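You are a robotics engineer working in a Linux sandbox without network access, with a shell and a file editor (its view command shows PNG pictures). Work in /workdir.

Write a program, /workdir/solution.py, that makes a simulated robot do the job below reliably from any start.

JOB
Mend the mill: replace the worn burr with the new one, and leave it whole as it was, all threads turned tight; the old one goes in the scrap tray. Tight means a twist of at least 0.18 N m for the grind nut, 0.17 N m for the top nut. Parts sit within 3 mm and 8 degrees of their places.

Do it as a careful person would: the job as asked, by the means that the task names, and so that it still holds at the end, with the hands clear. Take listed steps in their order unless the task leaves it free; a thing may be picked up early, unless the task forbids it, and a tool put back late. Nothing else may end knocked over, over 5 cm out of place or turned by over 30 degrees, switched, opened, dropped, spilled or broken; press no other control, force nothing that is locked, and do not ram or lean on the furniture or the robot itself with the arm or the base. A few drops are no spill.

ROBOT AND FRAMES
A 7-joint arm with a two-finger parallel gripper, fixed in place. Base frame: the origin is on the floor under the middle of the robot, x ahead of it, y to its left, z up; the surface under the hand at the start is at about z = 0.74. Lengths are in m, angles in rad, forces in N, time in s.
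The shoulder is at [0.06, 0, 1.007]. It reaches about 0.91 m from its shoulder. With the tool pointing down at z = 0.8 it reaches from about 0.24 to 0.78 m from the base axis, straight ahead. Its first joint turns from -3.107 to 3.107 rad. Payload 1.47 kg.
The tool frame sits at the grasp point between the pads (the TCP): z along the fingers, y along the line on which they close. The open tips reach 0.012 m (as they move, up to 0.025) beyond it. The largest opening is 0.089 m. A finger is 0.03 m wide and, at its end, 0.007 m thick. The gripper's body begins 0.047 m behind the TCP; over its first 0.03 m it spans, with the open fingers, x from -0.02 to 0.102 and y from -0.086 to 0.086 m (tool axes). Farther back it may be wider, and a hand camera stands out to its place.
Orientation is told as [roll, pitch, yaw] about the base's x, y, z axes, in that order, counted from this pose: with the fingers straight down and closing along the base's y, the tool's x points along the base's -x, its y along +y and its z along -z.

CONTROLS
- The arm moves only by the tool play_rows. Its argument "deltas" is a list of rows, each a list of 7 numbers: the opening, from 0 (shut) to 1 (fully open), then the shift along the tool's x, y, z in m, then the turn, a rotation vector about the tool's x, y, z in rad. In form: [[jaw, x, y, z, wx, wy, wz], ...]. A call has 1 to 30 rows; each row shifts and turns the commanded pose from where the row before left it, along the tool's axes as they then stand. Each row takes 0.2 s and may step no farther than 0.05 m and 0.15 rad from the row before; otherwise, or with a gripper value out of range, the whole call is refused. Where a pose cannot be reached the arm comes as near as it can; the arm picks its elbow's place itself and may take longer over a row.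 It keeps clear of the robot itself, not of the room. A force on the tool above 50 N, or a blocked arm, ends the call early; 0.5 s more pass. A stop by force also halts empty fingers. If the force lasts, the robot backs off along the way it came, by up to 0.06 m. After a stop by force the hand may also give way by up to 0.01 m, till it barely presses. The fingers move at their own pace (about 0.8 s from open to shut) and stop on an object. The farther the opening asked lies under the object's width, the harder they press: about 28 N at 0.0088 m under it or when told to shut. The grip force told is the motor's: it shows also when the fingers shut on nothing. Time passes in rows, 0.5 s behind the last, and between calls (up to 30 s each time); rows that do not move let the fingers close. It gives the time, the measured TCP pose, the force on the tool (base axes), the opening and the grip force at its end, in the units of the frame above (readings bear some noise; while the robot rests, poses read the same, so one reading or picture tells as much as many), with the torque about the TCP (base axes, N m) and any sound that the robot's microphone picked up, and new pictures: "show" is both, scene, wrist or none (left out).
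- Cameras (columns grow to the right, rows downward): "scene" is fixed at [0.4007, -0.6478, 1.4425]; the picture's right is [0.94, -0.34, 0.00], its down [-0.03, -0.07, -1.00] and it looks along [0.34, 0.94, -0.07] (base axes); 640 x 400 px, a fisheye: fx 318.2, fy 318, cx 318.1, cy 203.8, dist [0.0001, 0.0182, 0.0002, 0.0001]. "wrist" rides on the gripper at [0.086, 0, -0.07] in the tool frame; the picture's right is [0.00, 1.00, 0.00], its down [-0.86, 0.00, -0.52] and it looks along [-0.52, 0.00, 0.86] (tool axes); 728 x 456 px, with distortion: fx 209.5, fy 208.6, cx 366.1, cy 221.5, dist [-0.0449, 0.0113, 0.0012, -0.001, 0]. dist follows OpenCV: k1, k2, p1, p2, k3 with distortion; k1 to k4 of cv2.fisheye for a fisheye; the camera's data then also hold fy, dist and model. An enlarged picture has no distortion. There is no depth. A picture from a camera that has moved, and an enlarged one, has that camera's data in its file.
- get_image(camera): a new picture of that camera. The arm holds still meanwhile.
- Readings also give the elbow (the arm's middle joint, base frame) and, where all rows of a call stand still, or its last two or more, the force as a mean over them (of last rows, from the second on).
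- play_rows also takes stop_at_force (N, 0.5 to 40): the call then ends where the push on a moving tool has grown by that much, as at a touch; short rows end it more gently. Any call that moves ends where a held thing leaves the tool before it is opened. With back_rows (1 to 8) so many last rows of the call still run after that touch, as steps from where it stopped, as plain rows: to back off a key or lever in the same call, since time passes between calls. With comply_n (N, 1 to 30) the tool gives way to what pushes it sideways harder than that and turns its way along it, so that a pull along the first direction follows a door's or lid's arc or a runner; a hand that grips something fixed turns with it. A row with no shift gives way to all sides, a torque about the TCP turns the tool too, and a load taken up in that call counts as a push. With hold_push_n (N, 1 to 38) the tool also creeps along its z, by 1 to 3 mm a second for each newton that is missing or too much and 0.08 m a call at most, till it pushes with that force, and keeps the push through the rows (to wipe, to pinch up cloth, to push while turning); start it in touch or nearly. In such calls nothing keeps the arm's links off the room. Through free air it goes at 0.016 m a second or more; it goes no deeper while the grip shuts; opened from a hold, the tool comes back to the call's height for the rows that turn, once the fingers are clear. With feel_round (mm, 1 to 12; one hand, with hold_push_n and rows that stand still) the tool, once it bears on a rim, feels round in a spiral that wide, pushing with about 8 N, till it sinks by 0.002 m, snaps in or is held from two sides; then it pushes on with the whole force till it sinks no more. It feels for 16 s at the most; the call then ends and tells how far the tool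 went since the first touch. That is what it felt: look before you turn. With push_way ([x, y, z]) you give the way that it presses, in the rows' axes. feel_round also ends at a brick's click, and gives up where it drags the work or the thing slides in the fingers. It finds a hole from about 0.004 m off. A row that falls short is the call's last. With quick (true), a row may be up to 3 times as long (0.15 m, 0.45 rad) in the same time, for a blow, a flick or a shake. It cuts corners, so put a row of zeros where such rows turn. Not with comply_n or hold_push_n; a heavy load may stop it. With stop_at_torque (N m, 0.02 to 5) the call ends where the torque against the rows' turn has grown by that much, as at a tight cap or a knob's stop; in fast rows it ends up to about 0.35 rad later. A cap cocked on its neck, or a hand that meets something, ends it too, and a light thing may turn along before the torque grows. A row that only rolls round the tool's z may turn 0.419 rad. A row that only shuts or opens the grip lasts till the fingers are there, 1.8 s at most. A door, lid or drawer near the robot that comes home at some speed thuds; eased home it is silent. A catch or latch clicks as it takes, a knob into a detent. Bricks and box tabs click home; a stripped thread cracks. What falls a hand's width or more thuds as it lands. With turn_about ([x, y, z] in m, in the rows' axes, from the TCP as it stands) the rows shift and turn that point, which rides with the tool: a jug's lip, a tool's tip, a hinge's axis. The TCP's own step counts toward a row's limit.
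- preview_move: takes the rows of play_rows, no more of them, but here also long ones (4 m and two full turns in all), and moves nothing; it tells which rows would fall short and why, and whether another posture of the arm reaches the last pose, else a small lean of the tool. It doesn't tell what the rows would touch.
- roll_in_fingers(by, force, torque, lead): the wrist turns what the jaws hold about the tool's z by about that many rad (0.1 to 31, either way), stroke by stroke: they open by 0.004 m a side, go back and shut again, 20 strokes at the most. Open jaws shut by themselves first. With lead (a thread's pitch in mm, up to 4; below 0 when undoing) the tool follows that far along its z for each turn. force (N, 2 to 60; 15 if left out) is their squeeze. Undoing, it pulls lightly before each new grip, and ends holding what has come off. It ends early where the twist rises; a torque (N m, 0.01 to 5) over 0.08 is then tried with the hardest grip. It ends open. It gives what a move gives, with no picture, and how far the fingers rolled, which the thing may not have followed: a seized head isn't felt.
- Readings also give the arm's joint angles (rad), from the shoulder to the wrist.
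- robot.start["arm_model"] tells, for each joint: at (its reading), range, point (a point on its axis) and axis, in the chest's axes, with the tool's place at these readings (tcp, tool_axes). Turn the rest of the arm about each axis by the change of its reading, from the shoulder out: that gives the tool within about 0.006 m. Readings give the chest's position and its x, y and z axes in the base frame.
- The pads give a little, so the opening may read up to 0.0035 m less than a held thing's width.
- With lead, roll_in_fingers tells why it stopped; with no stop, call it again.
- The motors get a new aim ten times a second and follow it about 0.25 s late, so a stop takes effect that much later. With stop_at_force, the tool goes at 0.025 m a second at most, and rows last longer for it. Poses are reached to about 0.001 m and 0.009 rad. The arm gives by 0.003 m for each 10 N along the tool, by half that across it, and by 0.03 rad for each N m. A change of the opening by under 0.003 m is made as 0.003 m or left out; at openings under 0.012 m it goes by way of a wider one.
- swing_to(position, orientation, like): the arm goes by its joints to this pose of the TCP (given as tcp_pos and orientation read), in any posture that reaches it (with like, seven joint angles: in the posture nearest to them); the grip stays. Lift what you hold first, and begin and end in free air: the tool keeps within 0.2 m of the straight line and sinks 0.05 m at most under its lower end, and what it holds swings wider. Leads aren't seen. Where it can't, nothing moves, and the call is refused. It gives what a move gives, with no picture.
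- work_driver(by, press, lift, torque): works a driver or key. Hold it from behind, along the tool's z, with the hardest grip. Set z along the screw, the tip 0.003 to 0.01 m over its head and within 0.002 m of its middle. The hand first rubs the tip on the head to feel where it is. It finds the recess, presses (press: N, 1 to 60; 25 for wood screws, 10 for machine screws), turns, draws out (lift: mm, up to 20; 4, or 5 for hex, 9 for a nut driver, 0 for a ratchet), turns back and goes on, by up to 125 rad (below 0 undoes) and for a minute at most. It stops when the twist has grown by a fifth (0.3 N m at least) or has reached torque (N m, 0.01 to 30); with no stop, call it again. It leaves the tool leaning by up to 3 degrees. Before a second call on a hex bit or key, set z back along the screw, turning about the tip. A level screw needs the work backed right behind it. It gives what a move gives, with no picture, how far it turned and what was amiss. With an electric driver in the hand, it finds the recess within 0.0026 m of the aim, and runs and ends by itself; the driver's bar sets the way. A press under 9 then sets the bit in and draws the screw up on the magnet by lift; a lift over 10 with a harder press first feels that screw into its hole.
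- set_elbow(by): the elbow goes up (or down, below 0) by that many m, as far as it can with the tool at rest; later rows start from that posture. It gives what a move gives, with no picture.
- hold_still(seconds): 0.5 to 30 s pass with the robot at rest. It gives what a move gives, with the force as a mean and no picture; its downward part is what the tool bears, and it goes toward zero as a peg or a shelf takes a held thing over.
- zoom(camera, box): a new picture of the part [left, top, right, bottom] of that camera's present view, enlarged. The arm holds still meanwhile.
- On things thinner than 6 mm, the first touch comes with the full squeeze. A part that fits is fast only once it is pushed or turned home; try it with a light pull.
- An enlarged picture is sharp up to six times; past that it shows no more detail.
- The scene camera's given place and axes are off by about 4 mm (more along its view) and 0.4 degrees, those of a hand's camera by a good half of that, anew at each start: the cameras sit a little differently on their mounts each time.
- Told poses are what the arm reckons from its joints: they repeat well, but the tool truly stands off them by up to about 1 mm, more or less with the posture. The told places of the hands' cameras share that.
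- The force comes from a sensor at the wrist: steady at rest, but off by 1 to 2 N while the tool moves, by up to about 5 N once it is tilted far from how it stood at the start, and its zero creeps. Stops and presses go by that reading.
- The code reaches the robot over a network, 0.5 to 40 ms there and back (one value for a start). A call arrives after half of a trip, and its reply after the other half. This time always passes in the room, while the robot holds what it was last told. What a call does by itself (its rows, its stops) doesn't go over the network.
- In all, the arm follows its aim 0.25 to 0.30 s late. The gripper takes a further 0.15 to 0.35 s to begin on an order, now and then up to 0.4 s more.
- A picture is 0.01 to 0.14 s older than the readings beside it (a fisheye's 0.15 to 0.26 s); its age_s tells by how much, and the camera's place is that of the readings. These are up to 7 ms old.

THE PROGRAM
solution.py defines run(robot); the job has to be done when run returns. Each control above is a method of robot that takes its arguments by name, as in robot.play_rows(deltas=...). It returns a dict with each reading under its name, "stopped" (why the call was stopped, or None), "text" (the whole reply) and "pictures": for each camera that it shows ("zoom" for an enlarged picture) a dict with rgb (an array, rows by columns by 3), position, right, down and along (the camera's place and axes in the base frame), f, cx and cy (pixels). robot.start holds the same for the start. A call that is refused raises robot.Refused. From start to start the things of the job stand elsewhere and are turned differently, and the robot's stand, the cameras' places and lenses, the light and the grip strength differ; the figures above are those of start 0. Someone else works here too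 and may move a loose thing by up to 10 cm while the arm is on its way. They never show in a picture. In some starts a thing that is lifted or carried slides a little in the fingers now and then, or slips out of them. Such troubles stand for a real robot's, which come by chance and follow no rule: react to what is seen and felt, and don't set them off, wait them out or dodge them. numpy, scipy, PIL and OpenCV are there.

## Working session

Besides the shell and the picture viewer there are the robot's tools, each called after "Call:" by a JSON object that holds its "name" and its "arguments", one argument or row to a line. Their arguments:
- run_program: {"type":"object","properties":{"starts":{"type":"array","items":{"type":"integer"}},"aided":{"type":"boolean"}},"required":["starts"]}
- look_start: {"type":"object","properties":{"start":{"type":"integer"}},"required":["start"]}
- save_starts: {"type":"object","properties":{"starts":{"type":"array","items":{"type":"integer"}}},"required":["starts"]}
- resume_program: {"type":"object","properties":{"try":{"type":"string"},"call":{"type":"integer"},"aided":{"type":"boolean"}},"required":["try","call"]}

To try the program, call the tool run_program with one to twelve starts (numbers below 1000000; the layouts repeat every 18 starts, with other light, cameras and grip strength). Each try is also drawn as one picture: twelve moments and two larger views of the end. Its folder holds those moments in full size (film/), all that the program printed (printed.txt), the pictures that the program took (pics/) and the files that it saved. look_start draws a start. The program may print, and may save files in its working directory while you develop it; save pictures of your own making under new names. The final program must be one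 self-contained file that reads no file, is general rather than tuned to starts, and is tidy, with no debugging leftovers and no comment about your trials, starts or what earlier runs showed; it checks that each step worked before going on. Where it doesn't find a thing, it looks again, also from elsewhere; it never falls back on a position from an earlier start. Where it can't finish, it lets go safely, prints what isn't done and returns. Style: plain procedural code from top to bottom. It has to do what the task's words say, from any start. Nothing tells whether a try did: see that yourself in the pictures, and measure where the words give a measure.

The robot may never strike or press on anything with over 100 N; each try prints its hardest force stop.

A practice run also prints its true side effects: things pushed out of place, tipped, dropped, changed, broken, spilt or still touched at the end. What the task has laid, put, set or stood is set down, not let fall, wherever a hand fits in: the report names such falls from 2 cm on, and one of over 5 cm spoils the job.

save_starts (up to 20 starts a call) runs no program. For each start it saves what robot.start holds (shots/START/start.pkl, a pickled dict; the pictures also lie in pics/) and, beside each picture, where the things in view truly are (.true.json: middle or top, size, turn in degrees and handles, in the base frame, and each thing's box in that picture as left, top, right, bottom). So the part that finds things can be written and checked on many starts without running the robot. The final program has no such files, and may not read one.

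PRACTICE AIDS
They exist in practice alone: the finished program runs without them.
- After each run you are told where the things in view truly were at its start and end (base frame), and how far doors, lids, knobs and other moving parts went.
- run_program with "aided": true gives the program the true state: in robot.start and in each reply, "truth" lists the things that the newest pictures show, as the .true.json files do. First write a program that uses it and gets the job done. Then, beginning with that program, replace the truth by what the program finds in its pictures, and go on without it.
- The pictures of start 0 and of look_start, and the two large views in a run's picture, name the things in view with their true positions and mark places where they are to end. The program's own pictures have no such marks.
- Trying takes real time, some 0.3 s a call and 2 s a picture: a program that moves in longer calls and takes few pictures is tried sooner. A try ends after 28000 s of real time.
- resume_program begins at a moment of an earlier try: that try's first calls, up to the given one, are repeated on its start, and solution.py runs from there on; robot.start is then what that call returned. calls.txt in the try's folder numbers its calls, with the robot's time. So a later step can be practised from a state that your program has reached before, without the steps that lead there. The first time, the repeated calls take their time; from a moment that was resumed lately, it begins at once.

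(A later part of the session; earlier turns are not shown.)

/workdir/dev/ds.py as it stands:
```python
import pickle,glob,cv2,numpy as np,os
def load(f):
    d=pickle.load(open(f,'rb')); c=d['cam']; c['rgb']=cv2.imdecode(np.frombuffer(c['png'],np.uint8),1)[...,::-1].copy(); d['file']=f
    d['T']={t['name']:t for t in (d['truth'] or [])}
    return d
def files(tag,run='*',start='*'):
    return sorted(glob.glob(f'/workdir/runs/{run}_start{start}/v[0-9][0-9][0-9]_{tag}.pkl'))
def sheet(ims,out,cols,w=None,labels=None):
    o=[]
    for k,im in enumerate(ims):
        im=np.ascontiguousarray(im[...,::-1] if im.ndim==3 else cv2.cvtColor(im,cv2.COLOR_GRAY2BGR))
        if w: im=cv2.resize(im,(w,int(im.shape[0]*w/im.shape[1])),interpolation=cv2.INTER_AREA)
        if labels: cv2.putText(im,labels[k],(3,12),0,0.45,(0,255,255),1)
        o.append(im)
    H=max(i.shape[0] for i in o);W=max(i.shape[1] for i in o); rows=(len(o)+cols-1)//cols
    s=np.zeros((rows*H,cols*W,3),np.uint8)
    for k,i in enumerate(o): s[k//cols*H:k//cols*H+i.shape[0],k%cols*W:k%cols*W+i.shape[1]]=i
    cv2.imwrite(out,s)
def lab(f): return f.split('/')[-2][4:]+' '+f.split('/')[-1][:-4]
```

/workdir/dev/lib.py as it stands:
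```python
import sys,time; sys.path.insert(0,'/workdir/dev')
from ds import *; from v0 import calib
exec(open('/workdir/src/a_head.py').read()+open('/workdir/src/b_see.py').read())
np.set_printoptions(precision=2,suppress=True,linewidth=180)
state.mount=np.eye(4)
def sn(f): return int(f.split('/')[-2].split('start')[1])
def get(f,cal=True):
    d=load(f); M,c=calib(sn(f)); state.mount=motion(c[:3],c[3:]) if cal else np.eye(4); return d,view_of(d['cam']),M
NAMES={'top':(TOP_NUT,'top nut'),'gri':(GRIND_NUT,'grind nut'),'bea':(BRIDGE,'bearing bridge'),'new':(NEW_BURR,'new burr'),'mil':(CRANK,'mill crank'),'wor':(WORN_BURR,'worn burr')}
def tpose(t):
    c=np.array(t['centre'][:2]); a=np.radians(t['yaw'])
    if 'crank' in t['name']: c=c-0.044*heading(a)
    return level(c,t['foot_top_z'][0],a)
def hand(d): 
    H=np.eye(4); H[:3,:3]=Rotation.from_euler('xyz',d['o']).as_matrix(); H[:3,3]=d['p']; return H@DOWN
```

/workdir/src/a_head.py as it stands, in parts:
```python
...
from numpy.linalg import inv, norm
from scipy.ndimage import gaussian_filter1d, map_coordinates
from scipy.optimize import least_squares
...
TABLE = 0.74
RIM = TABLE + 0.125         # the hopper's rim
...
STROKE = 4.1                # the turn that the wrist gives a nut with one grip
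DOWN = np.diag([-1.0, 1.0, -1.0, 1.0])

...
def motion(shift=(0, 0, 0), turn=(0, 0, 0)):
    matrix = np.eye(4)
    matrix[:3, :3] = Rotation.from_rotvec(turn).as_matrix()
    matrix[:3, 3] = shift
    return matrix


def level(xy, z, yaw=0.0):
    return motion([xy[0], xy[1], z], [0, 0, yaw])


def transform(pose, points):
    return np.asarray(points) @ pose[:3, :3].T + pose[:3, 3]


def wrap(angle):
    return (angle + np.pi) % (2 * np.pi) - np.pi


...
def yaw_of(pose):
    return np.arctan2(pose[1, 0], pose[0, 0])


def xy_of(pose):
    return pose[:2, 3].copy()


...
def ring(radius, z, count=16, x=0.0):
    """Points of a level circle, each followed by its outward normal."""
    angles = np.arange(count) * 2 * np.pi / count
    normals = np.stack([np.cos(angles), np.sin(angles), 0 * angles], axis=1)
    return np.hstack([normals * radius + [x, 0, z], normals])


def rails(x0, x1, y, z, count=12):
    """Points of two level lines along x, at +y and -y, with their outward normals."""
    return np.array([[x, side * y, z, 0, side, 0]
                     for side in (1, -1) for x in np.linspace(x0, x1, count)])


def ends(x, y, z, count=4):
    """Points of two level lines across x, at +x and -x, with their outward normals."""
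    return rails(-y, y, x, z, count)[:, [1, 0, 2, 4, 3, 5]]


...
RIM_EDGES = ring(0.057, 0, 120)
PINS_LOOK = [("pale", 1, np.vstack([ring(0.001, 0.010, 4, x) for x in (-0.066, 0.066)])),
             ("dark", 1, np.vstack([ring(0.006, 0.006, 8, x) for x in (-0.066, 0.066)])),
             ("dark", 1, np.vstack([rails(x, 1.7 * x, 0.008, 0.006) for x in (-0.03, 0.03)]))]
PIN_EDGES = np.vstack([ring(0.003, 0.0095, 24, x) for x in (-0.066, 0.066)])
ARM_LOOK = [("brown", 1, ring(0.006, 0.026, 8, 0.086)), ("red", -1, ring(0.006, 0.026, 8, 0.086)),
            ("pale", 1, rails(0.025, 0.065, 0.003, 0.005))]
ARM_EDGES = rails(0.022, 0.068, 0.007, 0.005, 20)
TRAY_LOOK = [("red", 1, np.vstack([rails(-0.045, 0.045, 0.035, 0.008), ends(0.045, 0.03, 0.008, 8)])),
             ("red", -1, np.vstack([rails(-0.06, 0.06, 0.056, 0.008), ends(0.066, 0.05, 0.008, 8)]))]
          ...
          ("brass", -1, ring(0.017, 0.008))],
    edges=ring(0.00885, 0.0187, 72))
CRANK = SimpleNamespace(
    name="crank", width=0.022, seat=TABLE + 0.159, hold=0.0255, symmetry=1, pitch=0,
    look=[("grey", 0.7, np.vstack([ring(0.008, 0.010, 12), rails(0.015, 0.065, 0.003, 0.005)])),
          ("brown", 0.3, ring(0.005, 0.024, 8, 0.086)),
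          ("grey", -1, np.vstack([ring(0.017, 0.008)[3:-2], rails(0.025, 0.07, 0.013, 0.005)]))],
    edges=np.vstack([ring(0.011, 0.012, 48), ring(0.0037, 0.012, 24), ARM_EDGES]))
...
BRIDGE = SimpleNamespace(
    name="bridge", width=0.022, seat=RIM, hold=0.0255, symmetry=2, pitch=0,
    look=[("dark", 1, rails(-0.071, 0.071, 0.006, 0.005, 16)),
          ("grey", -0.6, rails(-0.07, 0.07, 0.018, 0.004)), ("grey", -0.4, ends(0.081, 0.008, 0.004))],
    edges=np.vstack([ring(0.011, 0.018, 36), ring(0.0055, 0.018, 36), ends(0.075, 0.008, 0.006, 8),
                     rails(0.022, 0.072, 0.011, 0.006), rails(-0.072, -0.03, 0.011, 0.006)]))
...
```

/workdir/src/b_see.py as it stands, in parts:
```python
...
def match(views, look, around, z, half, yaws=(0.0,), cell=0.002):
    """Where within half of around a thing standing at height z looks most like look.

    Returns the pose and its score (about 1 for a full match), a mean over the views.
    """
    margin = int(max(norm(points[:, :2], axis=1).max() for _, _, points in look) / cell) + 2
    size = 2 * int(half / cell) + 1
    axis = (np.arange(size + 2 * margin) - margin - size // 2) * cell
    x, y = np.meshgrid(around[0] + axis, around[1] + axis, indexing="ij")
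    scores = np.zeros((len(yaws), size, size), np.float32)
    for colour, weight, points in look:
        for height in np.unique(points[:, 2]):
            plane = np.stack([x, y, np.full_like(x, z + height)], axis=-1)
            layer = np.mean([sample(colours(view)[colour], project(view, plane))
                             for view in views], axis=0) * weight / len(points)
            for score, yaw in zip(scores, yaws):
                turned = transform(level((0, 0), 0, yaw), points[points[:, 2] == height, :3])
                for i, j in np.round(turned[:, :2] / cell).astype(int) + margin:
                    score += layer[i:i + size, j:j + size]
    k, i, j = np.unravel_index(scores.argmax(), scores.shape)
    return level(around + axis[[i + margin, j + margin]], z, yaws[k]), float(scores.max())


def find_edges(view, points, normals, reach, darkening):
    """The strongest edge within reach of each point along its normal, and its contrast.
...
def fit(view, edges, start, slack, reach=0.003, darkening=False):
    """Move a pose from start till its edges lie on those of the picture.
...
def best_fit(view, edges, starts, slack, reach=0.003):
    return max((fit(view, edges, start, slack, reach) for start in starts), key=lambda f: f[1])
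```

```bash
cd /workdir/dev; cat > t8.py <<'E'
from lib import *
def yaws(part): return [0.] if part.symmetry==0 else np.arange(0,2*np.pi/part.symmetry,np.radians(4))
def err(p,T,part): 
    e=list((p[:3,3]-T[:3,3])*1000)
    if part.symmetry: e.append(np.degrees(wrap((yaw_of(p)-yaw_of(T))*part.symmetry)/part.symmetry))
    return np.array(e)
for k,(part,name) in NAMES.items():
    for f in files('high_'+k)+files('near_'+k):
        d,v,M=get(f); T=tpose(d['T'][name]); t=time.time()
        near='near' in f
        p,s=match([v],part.look,xy_of(T)+[0.011,-0.007],TABLE,0.03 if near else 0.16,yaws(part),0.001 if near else 0.002)
        others=[round(match([v],o.look,xy_of(T),TABLE,0.03,yaws(o))[1],2) for o,_ in NAMES.values() if o is not part] if not near else ''
        q,sup=fit(v,part.edges,p,[.005,.005,.001,.005,.01,.1 if part.symmetry else 1e-4])
        print(lab(f),err(p,T,part),round(s,2),others,'fit',err(q,T,part),round(sup,2),round(time.time()-t,1))
E
python t8.py; cat > t9.py <<'E'
from lib import *
for s in (0,1,2,3,4,5,6,7,8,10,15,16):
    vs=[get(f) for f in files('mill',start=s)]; M=vs[0][2]; T=vs[0][0]['T']; V=[v[1] for v in vs]
    my=np.radians(T['bearing bridge']['yaw']); cy=np.radians(T['mill crank']['yaw'])
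    p,sc=match(V,PINS_LOOK,M,RIM,0,np.radians(np.arange(0,180,0.5)),0.0007)
    ys=[fit(v,np.vstack([RIM_EDGES,PIN_EDGES]),p,[.002,.002,.002,1e-3,1e-3,.03],0.002,True) for v in V]
    c,sc2=match(V,ARM_LOOK,M,CRANK.seat,0,np.radians(np.arange(0,360,1)),0.001)
    cs=[fit(v,ARM_EDGES,c,[1e-4,1e-4,1e-3,1e-3,1e-3,.1]) for v in V]
    print(s,round(np.degrees(wrap(2*(yaw_of(p)-my))/2),1),round(sc,2),np.degrees([wrap(2*(yaw_of(y)-my))/2 for y,_ in ys]),'crank',round(np.degrees(wrap(yaw_of(c)-cy)),1),round(sc2,2),np.degrees([wrap(yaw_of(y)-cy) for y,_ in cs]),np.array([u for _,u in cs]))
for f in files('tray')+files('overtray')+files('survey')[2:3]:
    d,v,M=get(f); t=d['T']['mill scrap']; p,s=match([v],TRAY_LOOK,np.array(t['top'][:2])+0.05,TABLE,0.16,np.radians(np.arange(0,180,10)),0.003); print(lab(f),(xy_of(p)-t['top'][:2])*1000,np.degrees(yaw_of(p)).round(),round(s,2))
E
python t9.py
```

```text
start0 v061_high_top [-1. -1.  0.] 0.95 [0.64, 0.0, 0.0, 0.0, 0.39] fit [-0.58 -1.38  0.12] 0.53 0.1
start16 v061_high_top [-1. -1.  0.] 0.97 [0.64, 0.0, 0.0, 0.0, 0.47] fit [-0.6  -1.45  0.01] 0.57 0.1
start4 v061_high_top [-1. -1.  0.] 0.96 [0.63, 0.0, 0.0, 0.0, 0.47] fit [-0.59 -1.26  0.08] 0.44 0.1
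start0 v063_near_top [0. 2. 0.] 0.96  fit [-0.22 -1.66  1.68] 0.88 0.0
start16 v063_near_top [-2.  1.  0.] 0.96  fit [-0.52 -1.45  1.66] 1.0 0.0
start4 v063_near_top [-2.  1.  0.] 0.97  fit [-0.69 -1.31  1.47] 0.97 0.0
start0 v045_high_gri [-1.  1.  0.] 1.0 [0.54, 0.0, 0.0, 0.18, 0.17] fit [-0.27  0.25 -0.08] 0.78 0.1
start16 v045_high_gri [-1.  1.  0.] 1.0 [0.53, 0.0, 0.0, 0.19, 0.2] fit [-0.77 -0.65 -0.02] 0.77 0.1
start4 v045_high_gri [-1.  1.  0.] 1.0 [0.55, 0.0, 0.0, 0.17, 0.16] fit [-0.54 -0.33 -0.16] 0.78 0.1
start0 v047_near_gri [-3.  0.  0.] 1.0  fit [-0.47  0.23  0.23] 0.89 0.0
start16 v047_near_gri [-4.  1.  0.] 1.0  fit [-1.14 -0.01  0.37] 0.92 0.1
start4 v047_near_gri [-2.  3.  0.] 1.0  fit [-0.89  0.86 -0.31] 0.84 0.0
start0 v037_high_bea [1. 3. 0. 2.] 0.51 [0.0, 0.0, 0.19, 0.62, 0.0] fit [-0.08 -1.17  0.25 -0.02] 0.74 0.1
start16 v037_high_bea [-1. -1.  0. -2.] 0.74 [0.0, 0.0, -0.01, 0.62, 0.0] fit [-0.26 -0.35 -0.99 -0.05] 0.75 0.1
start2 v037_high_bea [ 1. -1.  0. -2.] 0.96 [0.0, 0.0, -0.18, 0.62, 0.0] fit [ 1.87 -0.94 -0.14 -0.06] 0.74 0.1
start4 v037_high_bea [ 1. -1.  0.  2.] 0.96 [0.0, 0.0, -0.16, 0.62, 0.0] fit [-0.17 -0.84 -0.66  0.23] 0.77 0.1
start5 v037_high_bea [-3. -1.  0.  2.] 0.95 [0.0, 0.0, -0.12, 0.62, 0.0] fit [-1.84 -1.03 -0.13 -0.14] 0.79 0.1
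start7 v037_high_bea [-1. -3.  0.  2.] 0.85 [0.0, 0.0, -0.07, 0.61, 0.0] fit [-0.4  -1.76 -0.16  0.39] 0.76 0.1
start8 v037_high_bea [-1.  1.  0.  2.] 0.78 [0.03, 0.02, 0.03, 0.63, 0.0] fit [ 0.02 -0.37 -1.84 -0.26] 0.6 0.1
start0 v039_near_bea [ 2. -3.  0. -2.] 0.86  fit [-0.39 -0.37  0.14 -0.04] 0.71 0.1
start16 v039_near_bea [2. 2. 0. 2.] 0.84  fit [-0.12  0.04  0.28 -0.04] 0.71 0.1
start2 v039_near_bea [ 4. -2.  0. -2.] 0.71  fit [ 2.64 -0.65  1.34  0.13] 0.74 0.1
start4 v039_near_bea [ 1. -3.  0. -2.] 0.98  fit [-0.31 -0.39 -0.2   0.23] 0.74 0.1
start5 v039_near_bea [-1.  1.  0. -2.] 0.8  fit [-1.12 -0.36  0.96 -0.11] 0.74 0.1
start7 v039_near_bea [ 1. -2.  0. -2.] 0.81  fit [-0.5  -0.35  0.72  0.39] 0.76 0.1
start8 v039_near_bea [ 2. -3.  0. -2.] 0.93  fit [-0.11 -0.03 -0.39 -0.18] 0.74 0.1
start0 v029_high_new [-1.  3.  0.] 0.64 [0.0, 0.0, 0.07, 0.26, 0.0] fit [ 0.21  0.08 -0.55] 0.38 0.1
start16 v029_high_new [-1.  1.  0.] 0.81 [0.0, 0.0, 0.02, 0.32, 0.0] fit [ 0.13 -0.44 -0.54] 0.38 0.1
start2 v029_high_new [1. 1. 0.] 0.88 [0.0, 0.0, 0.03, 0.35, 0.0] fit [ 1.48 -0.44 -0.54] 0.38 0.1
start4 v029_high_new [-1.  1.  0.] 0.95 [0.0, 0.01, 0.02, 0.37, 0.0] fit [ 1.25  0.64 -0.32] 0.26 0.1
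start5 v029_high_new [-3.  1.  0.] 0.82 [0.01, 0.01, 0.12, 0.34, 0.0] fit [-1.16 -1.18 -0.48] 0.38 0.1
start6 v029_high_new [-1.  1.  0.] 0.96 [0.01, 0.01, 0.03, 0.37, 0.0] fit [ 0.83  0.1  -0.52] 0.38 0.1
start7 v029_high_new [-1. -1.  0.] 0.95 [0.0, 0.0, 0.07, 0.36, 0.0] fit [-0.84 -2.78 -0.45] 0.38 0.1
start8 v029_high_new [-1.  1.  0.] 0.71 [0.01, 0.01, 0.06, 0.27, 0.02] fit [-0.62 -0.53 -0.32] 0.28 0.1
start0 v031_near_new [-3. -3.  0.] 0.82  fit [-3.47 -4.58  0.37] 0.11 0.1
start16 v031_near_new [-1. -4.  0.] 0.93  fit [-0.08 -0.57  0.78] 0.97 0.0
start2 v031_near_new [ 3. -1.  0.] 0.86  fit [ 1.33 -0.33  0.41] 1.0 0.0
start4 v031_near_new [ 4. -2.  0.] 0.97  fit [ 4.55 -2.71  0.09] 0.11 0.1
start5 v031_near_new [-1. -6.  0.] 0.96  fit [-1.01 -7.11 -0.19] 0.16 0.1
start6 v031_near_new [-1.  1.  0.] 0.86  fit [ 0.09 -0.47  0.86] 0.92 0.0
start7 v031_near_new [-5. -1.  0.] 0.94  fit [-6.48 -1.08 -0.07] 0.14 0.1
start8 v031_near_new [ 0. -4.  0.] 0.89  fit [ 0.22 -5.28  0.12] 0.15 0.1
start0 v053_high_mil [-1. -1.  1.  1.] 1.0 [0.0, 0.0, 0.03, 0.64, 0.0] fit [ 0.25  0.46 -0.13 -0.95] 0.92 0.1
start16 v053_high_mil [-1. -1.  1. -1.] 1.0 [0.0, 0.0, 0.03, 0.65, 0.0] fit [-0.97 -0.05 -0.11 -1.56] 0.89 0.1
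start4 v053_high_mil [-1. -1.  1.  1.] 1.0 [0.0, 0.0, 0.02, 0.63, 0.0] fit [-1.03 -0.62  0.32  0.1 ] 0.93 0.1
start0 v055_near_mil [-3.  4.  1.  1.] 0.76  fit [-5.14  6.22  0.12  1.83] 0.18 0.1
start16 v055_near_mil [-4.  4.  1.  3.] 0.76  fit [-0.95  0.43  1.45  0.02] 0.86 0.1
start4 v055_near_mil [-5.  4.  1.  1.] 0.73  fit [-5.68  8.   -2.71  0.62] 0.4 0.1
0 0.0 2.79 [-0.16 -0.14 -0.4  -0.29] crank 1.0 1.83 [ 0.16  0.5  -0.01 -0.62] [0.33 0.55 0.88 0.85]
1 0.0 2.88 [-0.04 -0.02 -0.05  0.07] crank 2.0 1.8 [-0.2   0.17  0.05 -0.05] [0.4  0.57 0.97 0.65]
2 0.0 2.78 [-0.12  0.11  0.02 -0.  ] crank 2.0 1.81 [-0.19 -0.01 -0.03 -0.19] [0.55 0.82 1.   0.88]
3 0.0 2.82 [-0.03  0.06 -0.08  0.04] crank -3.0 1.8 [ 0.04 -0.01 -0.17 -0.1 ] [0.47 0.65 0.95 0.65]
4 0.0 2.86 [0.18 0.2  0.16 0.23] crank 2.0 1.88 [0.3  0.16 0.19 0.17] [0.42 0.6  0.97 0.75]
5 0.0 2.88 [-0.47 -0.23 -0.45 -0.23] crank 2.0 1.73 [-0.59 -0.46 -0.28 -0.21] [0.4  0.57 0.97 0.82]
6 0.0 2.87 [0.07 0.25 0.13 0.28] crank 3.0 1.77 [0.28 0.28 0.01 0.23] [0.47 0.72 0.93 0.8 ]
7 0.5 2.86 [0.12 0.34 0.15 0.36] crank 3.0 1.76 [0.58 0.25 0.14 0.54] [0.53 0.78 0.93 0.6 ]
8 -1.0 2.85 [-0.05 -0.21 -0.2   0.01] crank 1.0 1.97 [ 0.01 -0.32 -0.18 -0.26] [0.45 0.68 0.97 0.78]
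10 0.0 2.72 [0.01 0.11 0.13 0.14] crank 3.0 1.79 [1.1  1.03 0.33 0.03] [0.28 0.55 0.95 0.53]
15 0.0 2.76 [0.   0.06 0.   0.09] crank 2.0 1.92 [-0.19 -0.26 -0.1   0.  ] [0.6  0.7  0.97 0.68]
16 0.0 2.85 [-0.07 -0.02 -0.1   0.07] crank -3.0 1.86 [ 0.23  1.07 -0.08 -0.26] [0.33 0.42 0.93 0.7 ]
start0 v024_tray [2. 2.] 80.0 1.0
start16 v024_tray [2. 2.] 80.0 1.0
start2 v024_tray [-4. -4.] 90.0 1.0
start4 v024_tray [-4. -1.] 90.0 1.0
start5 v024_tray [-7.  2.] 90.0 1.0
start6 v024_tray [-4. -4.] 90.0 1.0
start7 v024_tray [-7. -1.] 90.0 1.0
start8 v024_tray [-7. -4.] 90.0 1.0
start0 v027_overtray [  2. -13.] 0.0 0.78
start16 v027_overtray [ -1. -16.] 0.0 0.8
start2 v027_overtray [  2. -13.] 0.0 0.9
start4 v027_overtray [  2. -13.] 0.0 0.87
start5 v027_overtray [ -1. -13.] 0.0 0.88
start6 v027_overtray [ -1. -10.] 0.0 0.89
start7 v027_overtray [ -1. -13.] 0.0 0.89
start8 v027_overtray [ -1. -13.] 0.0 0.88
start10 v002_survey [-19. -28.] 50.0 0.63
```

```bash
cd /workdir/src; python - <<'E'
s=open('a_head.py').read()
s=s.replace('DOWN = np.diag([-1.0, 1.0, -1.0, 1.0])','DOWN = np.diag([1.0, -1.0, -1.0, 1.0])')
s=s.replace('edges=ring(0.00885, 0.0187, 72))','edges=ring(0.009, 0.017, 72))')
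s=s.replace('''look=[("dark", 1, rails(-0.071, 0.071, 0.006, 0.005, 16)),
''','''look=[("grey", 0.8, rails(-0.071, 0.071, 0.007, 0.005, 16)), ("dark", 0.2, ring(0.005, 0.016)),
''')
s=s.replace('''("grey", 0.7, np.vstack([ring(0.008, 0.010, 12), rails(0.015, 0.065, 0.003, 0.005)])),
          ("brown", 0.3,''','''("grey", 0.6, np.vstack([ring(0.008, 0.010, 12), rails(0.015, 0.065, 0.003, 0.005)])),
          ("brown", 0.4,''')
s=s.replace('from scipy.ndimage import gaussian_filter1d,','from scipy.ndimage import gaussian_filter, gaussian_filter1d,')
open('a_head.py','w').write(s)
s=open('b_see.py').read()
s=s.replace('''    k, i, j = np.unravel_index(scores.argmax(), scores.shape)
''','''    smooth = scores + gaussian_filter(scores, 2, mode=("wrap", "nearest", "nearest"))
    k, i, j = np.unravel_index(smooth.argmax(), scores.shape)
''').replace('float(scores.max())','float(scores[k, i, j])')
open('b_see.py','w').write(s)
E
cd ../dev; sed -i 's/return H@DOWN/return H@np.diag([-1.,1,-1,1])/' lib.py; python t8.py | cut -c1-140; cat > t10.py <<'E'
from lib import *
res={}
for k,(part,name) in NAMES.items():
  for tag in ('lifted_','low_','up_','over_','grip_'):
    for f in files(tag+k):
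        d,v,M=get(f)
        if name not in d['T'] or d['gap']<0.01: continue
        T=tpose(d['T'][name]); H=hand(d); t=time.time()
        E=H@motion([0,0,part.hold])@DOWN
        q,sup=best_fit(v,part.edges,[E@motion([0,0,dz]) for dz in (0.004,0,-0.004,-0.008)],[.004,.001,.004,.005,.02,.05 if part.symmetry else 1e-4])
        rel=inv(E)@q; a=np.degrees(Rotation.from_matrix(rel[:3,:3]).as_rotvec())
        e=(inv(E)@q)[:3,3]-(inv(E)@T)[:3,3]
        print(f'{lab(f):28s} rel',rel[:3,3]*1000,a,'vs truth',e*1000,'tilt',d['T'][name]['tilt'],round(sup,2),round(time.time()-t,1))
E
python t10.py > /tmp/o.txt; sort -k2.6,2.30 -s /tmp/o.txt | head -0; cat /tmp/o.txt | cut -c1-130 | awk 'NR%2==0'
```

```text
start0 v061_high_top [-1. -1.  0.] 0.95 [0.64, 0.0, 0.0, 0.0, 0.39] fit [-0.46 -0.93  0.07] 0.53 0.1
start16 v061_high_top [-1. -1.  0.] 0.97 [0.64, 0.0, 0.0, 0.0, 0.47] fit [-0.47 -0.97 -0.01] 0.56 0.1
start4 v061_high_top [-1. -1.  0.] 0.96 [0.63, 0.0, 0.0, 0.0, 0.47] fit [-0.36 -0.63  0.41] 0.43 0.1
start0 v063_near_top [0. 2. 0.] 0.96  fit [-0.2  -0.3   0.58] 0.88 0.0
start16 v063_near_top [-1.  1.  0.] 0.96  fit [-0.48 -0.07  0.53] 1.0 0.0
start4 v063_near_top [-2.  1.  0.] 0.97  fit [-0.71  0.06  0.39] 0.97 0.0
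start0 v045_high_gri [-1.  1.  0.] 1.0 [0.54, 0.02, 0.0, 0.23, 0.17] fit [-0.27  0.25 -0.08] 0.78 0.1
start16 v045_high_gri [-1. -1.  0.] 1.0 [0.53, 0.0, 0.0, 0.25, 0.2] fit [-0.77 -0.66  0.  ] 0.77 0.1
start4 v045_high_gri [-1. -1.  0.] 1.0 [0.55, 0.0, 0.0, 0.23, 0.16] fit [-0.54 -0.35 -0.13] 0.78 0.1
start0 v047_near_gri [0. 1. 0.] 1.0  fit [-0.46  0.23  0.23] 0.89 0.0
start16 v047_near_gri [-1.  1.  0.] 1.0  fit [-1.13 -0.01  0.37] 0.92 0.1
start4 v047_near_gri [-1.  1.  0.] 1.0  fit [-0.89  0.86 -0.3 ] 0.84 0.0
start0 v037_high_bea [-1. -1.  0. -2.] 0.94 [0.0, 0.0, 0.19, 0.52, 0.0] fit [-0.08 -1.18  0.26 -0.03] 0.74 0.1
start16 v037_high_bea [-1. -1.  0.  2.] 0.93 [0.0, 0.0, -0.01, 0.49, 0.0] fit [-0.26 -0.35 -0.99 -0.05] 0.75 0.1
start2 v037_high_bea [ 1. -1.  0.  2.] 0.95 [0.0, 0.0, -0.19, 0.5, 0.0] fit [ 1.87 -0.94 -0.13 -0.06] 0.74 0.1
start4 v037_high_bea [-1. -1.  0.  2.] 0.93 [0.0, 0.0, -0.16, 0.52, 0.0] fit [-0.17 -0.84 -0.66  0.23] 0.77 0.1
start5 v037_high_bea [-3.  1.  0. -2.] 0.92 [0.0, 0.0, -0.12, 0.52, 0.0] fit [-1.84 -1.02 -0.14 -0.14] 0.79 0.1
start7 v037_high_bea [-1. -1.  0.  2.] 0.98 [0.0, 0.0, -0.07, 0.51, 0.0] fit [-0.4  -1.76 -0.17  0.39] 0.76 0.1
start8 v037_high_bea [-1. -1.  0. -2.] 0.83 [0.02, 0.02, 0.03, 0.52, 0.0] fit [ 0.02 -0.37 -1.83 -0.26] 0.6 0.1
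start0 v039_near_bea [-1.  0.  0. -2.] 0.98  fit [-0.39 -0.34  0.09 -0.04] 0.71 0.1
start16 v039_near_bea [-1.  1.  0. -2.] 0.97  fit [-0.11 -0.26  0.8  -0.03] 0.78 0.1
start2 v039_near_bea [ 2.  1.  0. -2.] 0.98  fit [ 2.64 -0.65  1.34  0.13] 0.74 0.1
start4 v039_near_bea [-1.  0.  0. -2.] 0.98  fit [-0.31 -0.38 -0.22  0.23] 0.74 0.1
start5 v039_near_bea [-2.  1.  0. -2.] 0.96  fit [-1.12 -0.36  0.96 -0.11] 0.74 0.1
start7 v039_near_bea [ 0. -1.  0.  2.] 0.98  fit [-0.5  -0.35  0.72  0.39] 0.76 0.1
start8 v039_near_bea [ 0.  0.  0. -2.] 0.98  fit [-0.11 -0.03 -0.39 -0.18] 0.74 0.1
start0 v029_high_new [-1.  3.  0.] 0.64 [0.0, 0.0, 0.15, 0.22, 0.0] fit [ 0.21  0.08 -0.55] 0.38 0.1
start16 v029_high_new [-1.  1.  0.] 0.81 [0.0, 0.0, 0.18, 0.27, 0.0] fit [ 0.13 -0.44 -0.54] 0.38 0.1
start2 v029_high_new [1. 1. 0.] 0.88 [0.0, 0.0, 0.24, 0.29, 0.0] fit [ 1.48 -0.44 -0.54] 0.38 0.1
start4 v029_high_new [-1.  1.  0.] 0.95 [0.0, 0.01, 0.23, 0.32, 0.0] fit [ 1.25  0.64 -0.32] 0.26 0.1
start5 v029_high_new [-3. -1.  0.] 0.82 [0.01, 0.01, 0.18, 0.28, 0.0] fit [-1.16 -1.19 -0.46] 0.38 0.1
start6 v029_high_new [-1.  1.  0.] 0.96 [0.01, 0.01, 0.24, 0.32, 0.0] fit [ 0.83  0.1  -0.52] 0.38 0.1
start7 v029_high_new [-1. -1.  0.] 0.95 [0.0, 0.0, 0.25, 0.3, 0.0] fit [-0.84 -2.78 -0.45] 0.38 0.1
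start8 v029_high_new [-1.  1.  0.] 0.71 [0.01, 0.01, 0.14, 0.23, 0.02] fit [-0.62 -0.53 -0.32] 0.28 0.1
start0 v031_near_new [-1. -1.  0.] 0.81  fit [ 0.06 -0.39  0.87] 0.92 0.0
start16 v031_near_new [-1. -3.  0.] 0.91  fit [-0.08 -0.57  0.78] 0.97 0.0
start2 v031_near_new [ 1. -1.  0.] 0.84  fit [ 1.33 -0.33  0.41] 1.0 0.0
start4 v031_near_new [ 1. -1.  0.] 0.96  fit [-0.07  0.12  0.52] 0.98 0.0
start5 v031_near_new [-1. -4.  0.] 0.93  fit [-1.3  -1.55  0.47] 0.93 0.0
start6 v031_near_new [-1.  1.  0.] 0.86  fit [ 0.09 -0.47  0.86] 0.92 0.0
start7 v031_near_new [-4. -1.  0.] 0.92  fit [-0.9  -2.35  0.73] 1.0 0.0
start8 v031_near_new [-1. -1.  0.] 0.87  fit [ 0.37 -0.2  -0.05] 0.94 0.0
start0 v053_high_mil [-1.  1.  1.  1.] 1.0 [0.0, 0.0, 0.3, 0.64, 0.0] fit [ 0.25  0.47 -0.15 -0.95] 0.92 0.2
start16 v053_high_mil [-1. -1.  1. -1.] 1.0 [0.0, 0.0, 0.34, 0.65, 0.0] fit [-0.97 -0.05 -0.11 -1.56] 0.89 0.2
start4 v053_high_mil [-1. -1.  1.  1.] 1.0 [0.0, 0.0, 0.32, 0.63, 0.0] fit [-1.03 -0.62  0.32  0.1 ] 0.93 0.2
start0 v055_near_mil [-3.  4.  1.  1.] 0.71  fit [-5.14  6.22  0.12  1.83] 0.18 0.1
start16 v055_near_mil [-3.  5.  1. -1.] 0.7  fit [-4.61  7.58  0.16 -0.58] 0.31 0.1
start4 v055_near_mil [-5.  4.  1.  1.] 0.68  fit [-5.68  8.   -2.71  0.62] 0.4 0.1
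start1 v012_lifted_top       rel [-0.4  -0.54 -2.67] [ 0.06 -0.54 -0.  ] vs truth [ 1.82 -1.41  0.73] tilt 0 0.9 0.1
start16 v012_lifted_top      rel [ 0.61  0.55 -1.59] [-0.06 -0.55  0.  ] vs truth [-0.09  0.21  0.7 ] tilt 0 0.92 0.1
start3 v012_lifted_top       rel [ 0.21 -0.18 -2.9 ] [ 0.   -0.37  0.  ] vs truth [ 0.59 -0.33  0.6 ] tilt 0 0.93 0.1
start5 v012_lifted_top       rel [ 1.16  0.52 -2.39] [-0.28 -0.53 -0.  ] vs truth [-0.39  1.6   0.11] tilt 0 0.9 0.1
start7 v012_lifted_top       rel [ 0.63 -0.87 -2.23] [ 0.1  -0.65  0.  ] vs truth [-0.94  0.28  1.18] tilt 0 0.9 0.1
start0 v013_low_top          rel [ 0.25 -0.16 -2.66] [-0.14 -0.22  0.  ] vs truth [ 0.39 -0.06  0.34] tilt 0 0.92 0.1
start10 v013_low_top         rel [ 0.63  0.93 -2.85] [-0.13 -0.43  0.  ] vs truth [0.92 1.43 0.25] tilt 0 0.92 0.2
start2 v013_low_top          rel [-0.51  0.58 -2.77] [-0.1  -0.36 -0.  ] vs truth [-0.12  1.78  0.83] tilt 0 0.88 0.1
start5 v013_low_top          rel [ 1.38 -0.33 -2.14] [-0.19 -0.35 -0.  ] vs truth [ 0.44 -0.59  1.06] tilt 0 0.92 0.1
start7 v013_low_top          rel [ 1.46 -0.37 -2.17] [-0.   -0.69  0.  ] vs truth [ 0.62 -1.23  0.93] tilt 0 0.9 0.1
start0 v065_up_top           rel [ 0.6  -0.04  0.94] [ 0.05 -0.35  0.  ] vs truth [ 0.7  -0.4   1.04] tilt 0 0.89 0.2
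start0 v066_over_top         rel [0.19 0.46 0.77] [ 0.21 -0.3  -0.  ] vs truth [0.22 0.34 0.17] tilt 0 0.97 0.1
start0 v064_grip_top         rel [ 0.73 -0.27  0.9 ] [ 0.07 -0.29 -0.  ] vs truth [ 0.43 -0.52  0.6 ] tilt 0 0.92 0.2
start0 v019_lifted_gri       rel [0.05 0.55 1.85] [-0.13 -0.28 -0.  ] vs truth [-0.45  0.28  0.65] tilt 0 0.85 0.1
start2 v019_lifted_gri       rel [-1.27 -0.47  0.86] [ 0.04 -0.17  0.  ] vs truth [-1.79 -0.71  0.26] tilt 0 0.88 0.1
start5 v019_lifted_gri       rel [0.37 0.75 1.27] [-0.12 -0.22 -0.  ] vs truth [-0.54  1.3  -0.13] tilt 0 0.85 0.1
start7 v019_lifted_gri       rel [ 0.06 -0.59  1.22] [ 0.13 -0.39  0.  ] vs truth [-1.35  0.3   0.82] tilt 0 0.88 0.1
start0 v020_low_gri          rel [ 0.81 -0.01  1.82] [-0.21 -0.34 -0.  ] vs truth [ 0.41 -0.41  0.32] tilt 0 0.89 0.1
start2 v020_low_gri          rel [-0.71  0.83  0.58] [ 0.   -0.33  0.  ] vs truth [-0.16  2.23 -0.22] tilt 0 0.84 0.1
start5 v020_low_gri          rel [ 0.18 -0.24  1.32] [-0.11 -0.05 -0.  ] vs truth [ 0.22 -0.99  0.82] tilt 0 0.83 0.1
start7 v020_low_gri          rel [ 0.5  -0.21  0.96] [ 0.08 -0.52  0.  ] vs truth [-0.3  -0.36  0.86] tilt 0 0.9 0.1
start0 v049_up_gri           rel [ 0.15 -0.04  0.19] [-0.36 -0.29 -0.  ] vs truth [ 0.6  -0.34  0.09] tilt 0 0.86 0.1
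start4 v049_up_gri           rel [-0.95 -0.02 -0.43] [ 0.06 -0.    0.  ] vs truth [-0.19  0.38 -0.03] tilt 0 0.83 0.1
start16 v050_over_gri        rel [-0.11  0.74  0.84] [-0.07 -0.29  0.  ] vs truth [-0.45  0.81  0.94] tilt 0 0.85 0.2
start0 v048_grip_gri         rel [-0.36 -0.19 -0.03] [-0.35 -0.1   0.  ] vs truth [-0.61  0.14  0.27] tilt 0 0.86 0.1
start4 v048_grip_gri         rel [-0.32 -0.49 -0.5 ] [ 0.15  0.12 -0.  ] vs truth [-0.87 -0.44 -0.2 ] tilt 0 0.83 0.1
start16 v022_lifted_bea      rel [ 0.08 -0.36  0.76] [ 0.06 -1.08  0.02] vs truth [0.63 0.24 0.56] tilt 0 0.76 0.2
start4 v022_lifted_bea       rel [ 0.05 -0.56  0.76] [ 0.27 -0.86  0.16] vs truth [-0.   -0.66 -0.14] tilt 0 0.76 0.2
start6 v022_lifted_bea       rel [-0.37 -0.21  0.42] [ 0.05 -0.75  0.12] vs truth [-0.17  0.29 -0.28] tilt 0 0.74 0.2
start8 v022_lifted_bea       rel [-0.55  0.09 -0.98] [-0.06 -0.71 -0.26] vs truth [-0.32 -0.46 -1.78] tilt 0 0.69 0.2
start16 v023_low_bea         rel [-0.26 -0.19  0.97] [ 0.06 -1.01  0.05] vs truth [0.09 0.21 0.57] tilt 0 0.78 0.2
start4 v023_low_bea          rel [-0.02 -0.64  0.14] [ 0.01 -0.73  0.02] vs truth [-0.47  0.11 -0.36] tilt 0 0.79 0.2
start6 v023_low_bea          rel [-0.58 -0.09  0.62] [0.16 0.02 0.16] vs truth [-0.88  0.11  0.02] tilt 0 0.74 0.2
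start8 v023_low_bea          rel [-0.31 -0.07 -0.58] [-0.1  -0.52 -0.32] vs truth [-1.21  0.03 -0.88] tilt 0 0.68 0.2
start16 v041_up_bea          rel [-0.35 -0.52 -0.01] [-0.09 -0.99 -0.02] vs truth [-0.5  -0.52  0.09] tilt 0 0.76 0.2
start4 v041_up_bea           rel [ 0.11 -0.31 -1.23] [ 0.06 -0.71  0.21] vs truth [-0.34 -0.21 -0.93] tilt 0 0.77 0.2
start8 v041_up_bea           rel [-1.57  0.08 -2.5 ] [-0.49 -0.4  -0.33] vs truth [-0.67  0.13 -1.9 ] tilt 0 0.71 0.2
start16 v042_over_bea        rel [-0.41 -0.38  0.05] [-0.08 -0.95  0.03] vs truth [-0.41 -0.88  0.35] tilt 0 0.74 0.2
start0 v040_grip_bea         rel [0.51 0.19 0.4 ] [ 0.25 -1.09 -0.06] vs truth [0.66 0.29 0.61] tilt 0 0.74 0.2
start2 v040_grip_bea         rel [-0.31  0.8  -0.57] [ 0.62 -0.96  0.03] vs truth [-0.31  2.8   0.43] tilt 0 0.79 0.2
start7 v040_grip_bea         rel [-1.34 -0.36 -1.26] [ 0.23 -0.03  0.27] vs truth [-1.53 -0.94 -0.26] tilt 0 0.74 0.2
start0 v033_up_new           rel [-1.01  0.36  0.6 ] [ 0.04  0.1  -0.  ] vs truth [-0.79  0.57  0.41] tilt 0 0.83 0.1
start2 v033_up_new           rel [-0.9  -0.42  0.47] [ 0.15 -0.35  0.  ] vs truth [-0.41 -1.37  0.78] tilt 0 0.83 0.2
start5 v033_up_new           rel [-0.49  0.62  0.51] [-0.22 -0.43 -0.  ] vs truth [-0.51  1.79  0.91] tilt 0 0.75 0.2
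start8 v033_up_new           rel [ 0.41 -0.23  0.92] [ 0.22  0.04 -0.  ] vs truth [ 0.4  -0.03  0.12] tilt 1 0.71 0.2
start16 v034_over_new        rel [-0.51 -0.61  0.88] [-0.17 -0.39  0.  ] vs truth [-0.02 -0.11  1.38] tilt 0 0.77 0.2
start4 v034_over_new         rel [-0.05 -0.39  0.28] [-0.09 -0.15  0.  ] vs truth [ 0.35 -0.09  0.58] tilt 0 0.79 0.2
start7 v034_over_new         rel [-1.08 -0.5   1.18] [-0.21  2.24  0.  ] vs truth [-0.08 -1.83  0.88] tilt 0 0.84 0.2
start0 v032_grip_new         rel [0.14 0.19 0.63] [-0.04 -0.59  0.  ] vs truth [0.3  0.29 0.73] tilt 0 0.76 0.2
start2 v032_grip_new         rel [-0.91 -0.2   0.52] [ 0.14 -0.46  0.  ] vs truth [-0.94 -1.3   0.52] tilt 0 0.83 0.2
start5 v032_grip_new         rel [-0.42  0.72  0.31] [-0.21 -0.5  -0.  ] vs truth [0.1  1.41 0.81] tilt 0 0.82 0.2
start8 v032_grip_new         rel [ 0.53 -0.43  0.81] [ 0.21 -0.42  0.  ] vs truth [ 0.74 -0.63  0.61] tilt 0 0.77 0.2
start1 v016_lifted_mil       rel [-1.6   0.56  1.72] [-0.12  4.58  0.5 ] vs truth [-2.24  0.38  8.12] tilt 5 0.7 0.2
start16 v016_lifted_mil      rel [-0.27 -0.12  1.49] [ 0.19  4.15 -0.5 ] vs truth [-1.34 -0.27  8.69] tilt 5 0.67 0.2
start4 v016_lifted_mil       rel [-0.56 -0.28  1.14] [0.13 4.66 0.32] vs truth [-1.59 -0.68  9.04] tilt 5 0.67 0.2
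start6 v016_lifted_mil       rel [-0.5  -0.44  2.02] [0.45 5.13 0.81] vs truth [-1.57 -1.13  9.02] tilt 5 0.68 0.2
start8 v016_lifted_mil       rel [-0.59 -0.39  0.35] [0.3  5.03 0.35] vs truth [-1.51 -1.05  7.84] tilt 5 0.67 0.2
start1 v017_low_mil          rel [-0.82  0.12  1.95] [-0.1   4.2   1.19] vs truth [-1.64  1.22  8.95] tilt 5 0.64 0.2
start16 v017_low_mil         rel [-0.61 -0.44  1.41] [0.22 4.23 0.46] vs truth [-1.57  0.23  8.91] tilt 5 0.63 0.2
start4 v017_low_mil          rel [-0.85 -0.61  0.54] [0.3  5.08 0.88] vs truth [-1.49  0.19  8.54] tilt 5 0.67 0.2
start6 v017_low_mil          rel [-0.4  -0.26  1.78] [0.36 5.21 1.33] vs truth [-1.3  -0.79  8.78] tilt 5 0.66 0.2
start8 v017_low_mil          rel [-0.28  0.12  0.44] [0.36 5.04 0.73] vs truth [-0.79 -0.36  7.94] tilt 5 0.69 0.2
start16 v057_up_mil          rel [-0.71 -0.58  0.63] [ 0.13  0.71 -0.66] vs truth [-0.98  0.29  2.22] tilt 1 0.71 0.2
start0 v058_over_mil         rel [ 0.01 -0.3   0.42] [-0.16  0.69 -0.07] vs truth [ 0.51 -0.39  2.52] tilt 1 0.66 0.2
start4 v058_over_mil         rel [-1.01 -0.58 -1.28] [0.06 1.58 0.74] vs truth [-1.03 -0.15  0.52] tilt 1 0.73 0.2
start16 v056_grip_mil        rel [-3.04 -0.13 -1.29] [-0.03  2.34 -0.26] vs truth [-2.77 -0.02  0.01] tilt 1 0.72 0.2
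start0 v026_lifted_wor       rel [-0.09 -0.16 -0.25] [-0.36  0.05 -0.  ] vs truth [0.36 0.04 0.25] tilt 0 0.89 0.1
start2 v026_lifted_wor       rel [-0.39  0.61 -0.07] [ 0.03 -0.54 -0.  ] vs truth [0.21 1.31 0.03] tilt 0 0.86 0.1
start5 v026_lifted_wor       rel [ 0.35 -0.16  0.94] [-0.12 -0.18 -0.  ] vs truth [ 0.8  -0.46  0.64] tilt 0 0.85 0.1
start7 v026_lifted_wor       rel [0.53 0.14 0.68] [ 0.39 -0.38  0.  ] vs truth [ 0.64 -1.16  0.68] tilt 0 0.86 0.1
```

```bash
cd /workdir/dev; cat > t11.py <<'E'
from lib import *
def groups(v,q,G):
    o=[]
    for e in G:
        n=e[:,3:]@q[:3,:3].T; P=transform(q,e[:,:3]); F,c=find_edges(v,P,n,0.0012,False); d=((F-P)*n).sum(1)[c>0.04]; o.append(np.median(d)*1000 if len(d)>1 else np.nan)
    return np.array(o)
G=[ring(0.011,0.018,36),ring(0.0055,0.018,36),ends(0.075,0.008,0.006,8)[:8],ends(0.075,0.008,0.006,8)[8:],rails(0.022,0.04,0.011,0.006),rails(0.05,0.072,0.011,0.006),rails(-0.072,-0.05,0.011,0.006),ring(0.0036,0.006,24,0.066),ring(0.0036,0.006,24,-0.066)]
for f in files('near_bea')+files('over_bea')+files('low_bea'):
    d,v,M=get(f); H=hand(d); T=tpose(d['T']['bearing bridge'])
    E=level(xy_of(T),T[2,3],yaw_of(H))
    q,s=fit(v,np.vstack(G[:2]),E,[.004,.004,.003,1e-4,1e-4,1e-4],0.002); q,s=fit(v,BRIDGE.edges,q,[1e-5,1e-5,1e-5,1e-5,1e-5,.05],0.002)
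    print(lab(f),round((q[2,3]-T[2,3])*1000,1),groups(v,q,G))
G=[ring(0.011,0.012,36),ring(0.0037,0.012,36),rails(0.02,0.035,0.007,0.005),rails(0.05,0.068,0.007,0.005)]
for f in files('near_mil')+files('over_mil'):
    d,v,M=get(f); H=hand(d); T=tpose(d['T']['mill crank'])
    E=level(xy_of(T),T[2,3]+0.0015,yaw_of(T))@motion(turn=[0,0.02,0])
    q,s=fit(v,np.vstack(G[:2]),E,[.004,.004,.003,1e-4,1e-4,1e-4],0.002); q,s=fit(v,CRANK.edges,q,[1e-5,1e-5,1e-5,1e-5,1e-5,.05],0.002)
    print(lab(f),round((q[2,3]-T[2,3])*1000,1),groups(v,q,G))
E
python t11.py
```

```text
start0 v039_near_bea 0.0 [ 0.07 -0.04  0.4  -0.97  0.    0.05  0.05  0.08 -0.11]
start16 v039_near_bea 0.2 [ 0.04 -0.04  0.43 -0.99  0.06  0.02 -0.05  0.06 -0.28]
start2 v039_near_bea -0.0 [ 0.06 -0.04  0.75 -0.93  0.08 -0.01  0.05 -0.06 -0.42]
start4 v039_near_bea -0.5 [ 0.07 -0.07   nan -0.94  0.04  0.04  0.06  0.   -0.28]
start5 v039_near_bea 1.1 [ 0.04 -0.02   nan -0.93 -0.05 -0.01 -0.02  0.08 -0.02]
start7 v039_near_bea 0.3 [ 0.04 -0.04  0.32 -1.06  0.01  0.03  0.05  0.06 -0.32]
start8 v039_near_bea -2.1 [ 0.1  -0.11  0.88 -0.2   0.03  0.03  0.08  0.03 -0.19]
start0 v042_over_bea 0.9 [ 0.01 -0.01   nan   nan -0.14 -0.12 -0.14   nan  0.1 ]
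start16 v042_over_bea 0.3 [-0.    0.01   nan   nan -0.11 -0.09 -0.16   nan -0.02]
start4 v042_over_bea 0.7 [ 0.02 -0.02   nan   nan -0.07 -0.08 -0.15   nan -0.12]
start0 v023_low_bea 0.3 [ 0.01  0.     nan   nan -0.11 -0.1  -0.13   nan  0.  ]
start16 v023_low_bea 0.5 [ 0.01 -0.     nan   nan -0.08 -0.05 -0.13   nan  0.09]
start2 v023_low_bea -0.2 [-0.   -0.01   nan   nan -0.09 -0.06 -0.12   nan -0.44]
start4 v023_low_bea 0.1 [ 0.04 -0.02   nan -0.97 -0.12 -0.12 -0.13   nan -0.41]
start5 v023_low_bea 0.4 [-0.02  0.02   nan   nan -0.12   nan -0.12   nan -0.34]
start6 v023_low_bea 0.6 [ 0.   -0.     nan   nan -0.1  -0.09 -0.16   nan  0.46]
start7 v023_low_bea 0.7 [-0.01  0.     nan   nan -0.09 -0.09 -0.14   nan -0.08]
start8 v023_low_bea -0.2 [ 0.07 -0.05   nan -1.03 -0.1  -0.08 -0.14   nan -0.5 ]
start0 v055_near_mil 1.3 [ 0.   -0.09 -0.3  -0.29]
start16 v055_near_mil 1.7 [ 0.01 -0.08 -0.61 -0.05]
start4 v055_near_mil 1.2 [ 0.01 -0.1  -0.27 -0.15]
start0 v058_over_mil 2.2 [-0.01 -0.01 -0.97 -0.77]
start16 v058_over_mil 1.5 [-0.   -0.02 -0.68  0.52]
start4 v058_over_mil 1.0 [ 0.01 -0.04 -0.74 -0.71]
```

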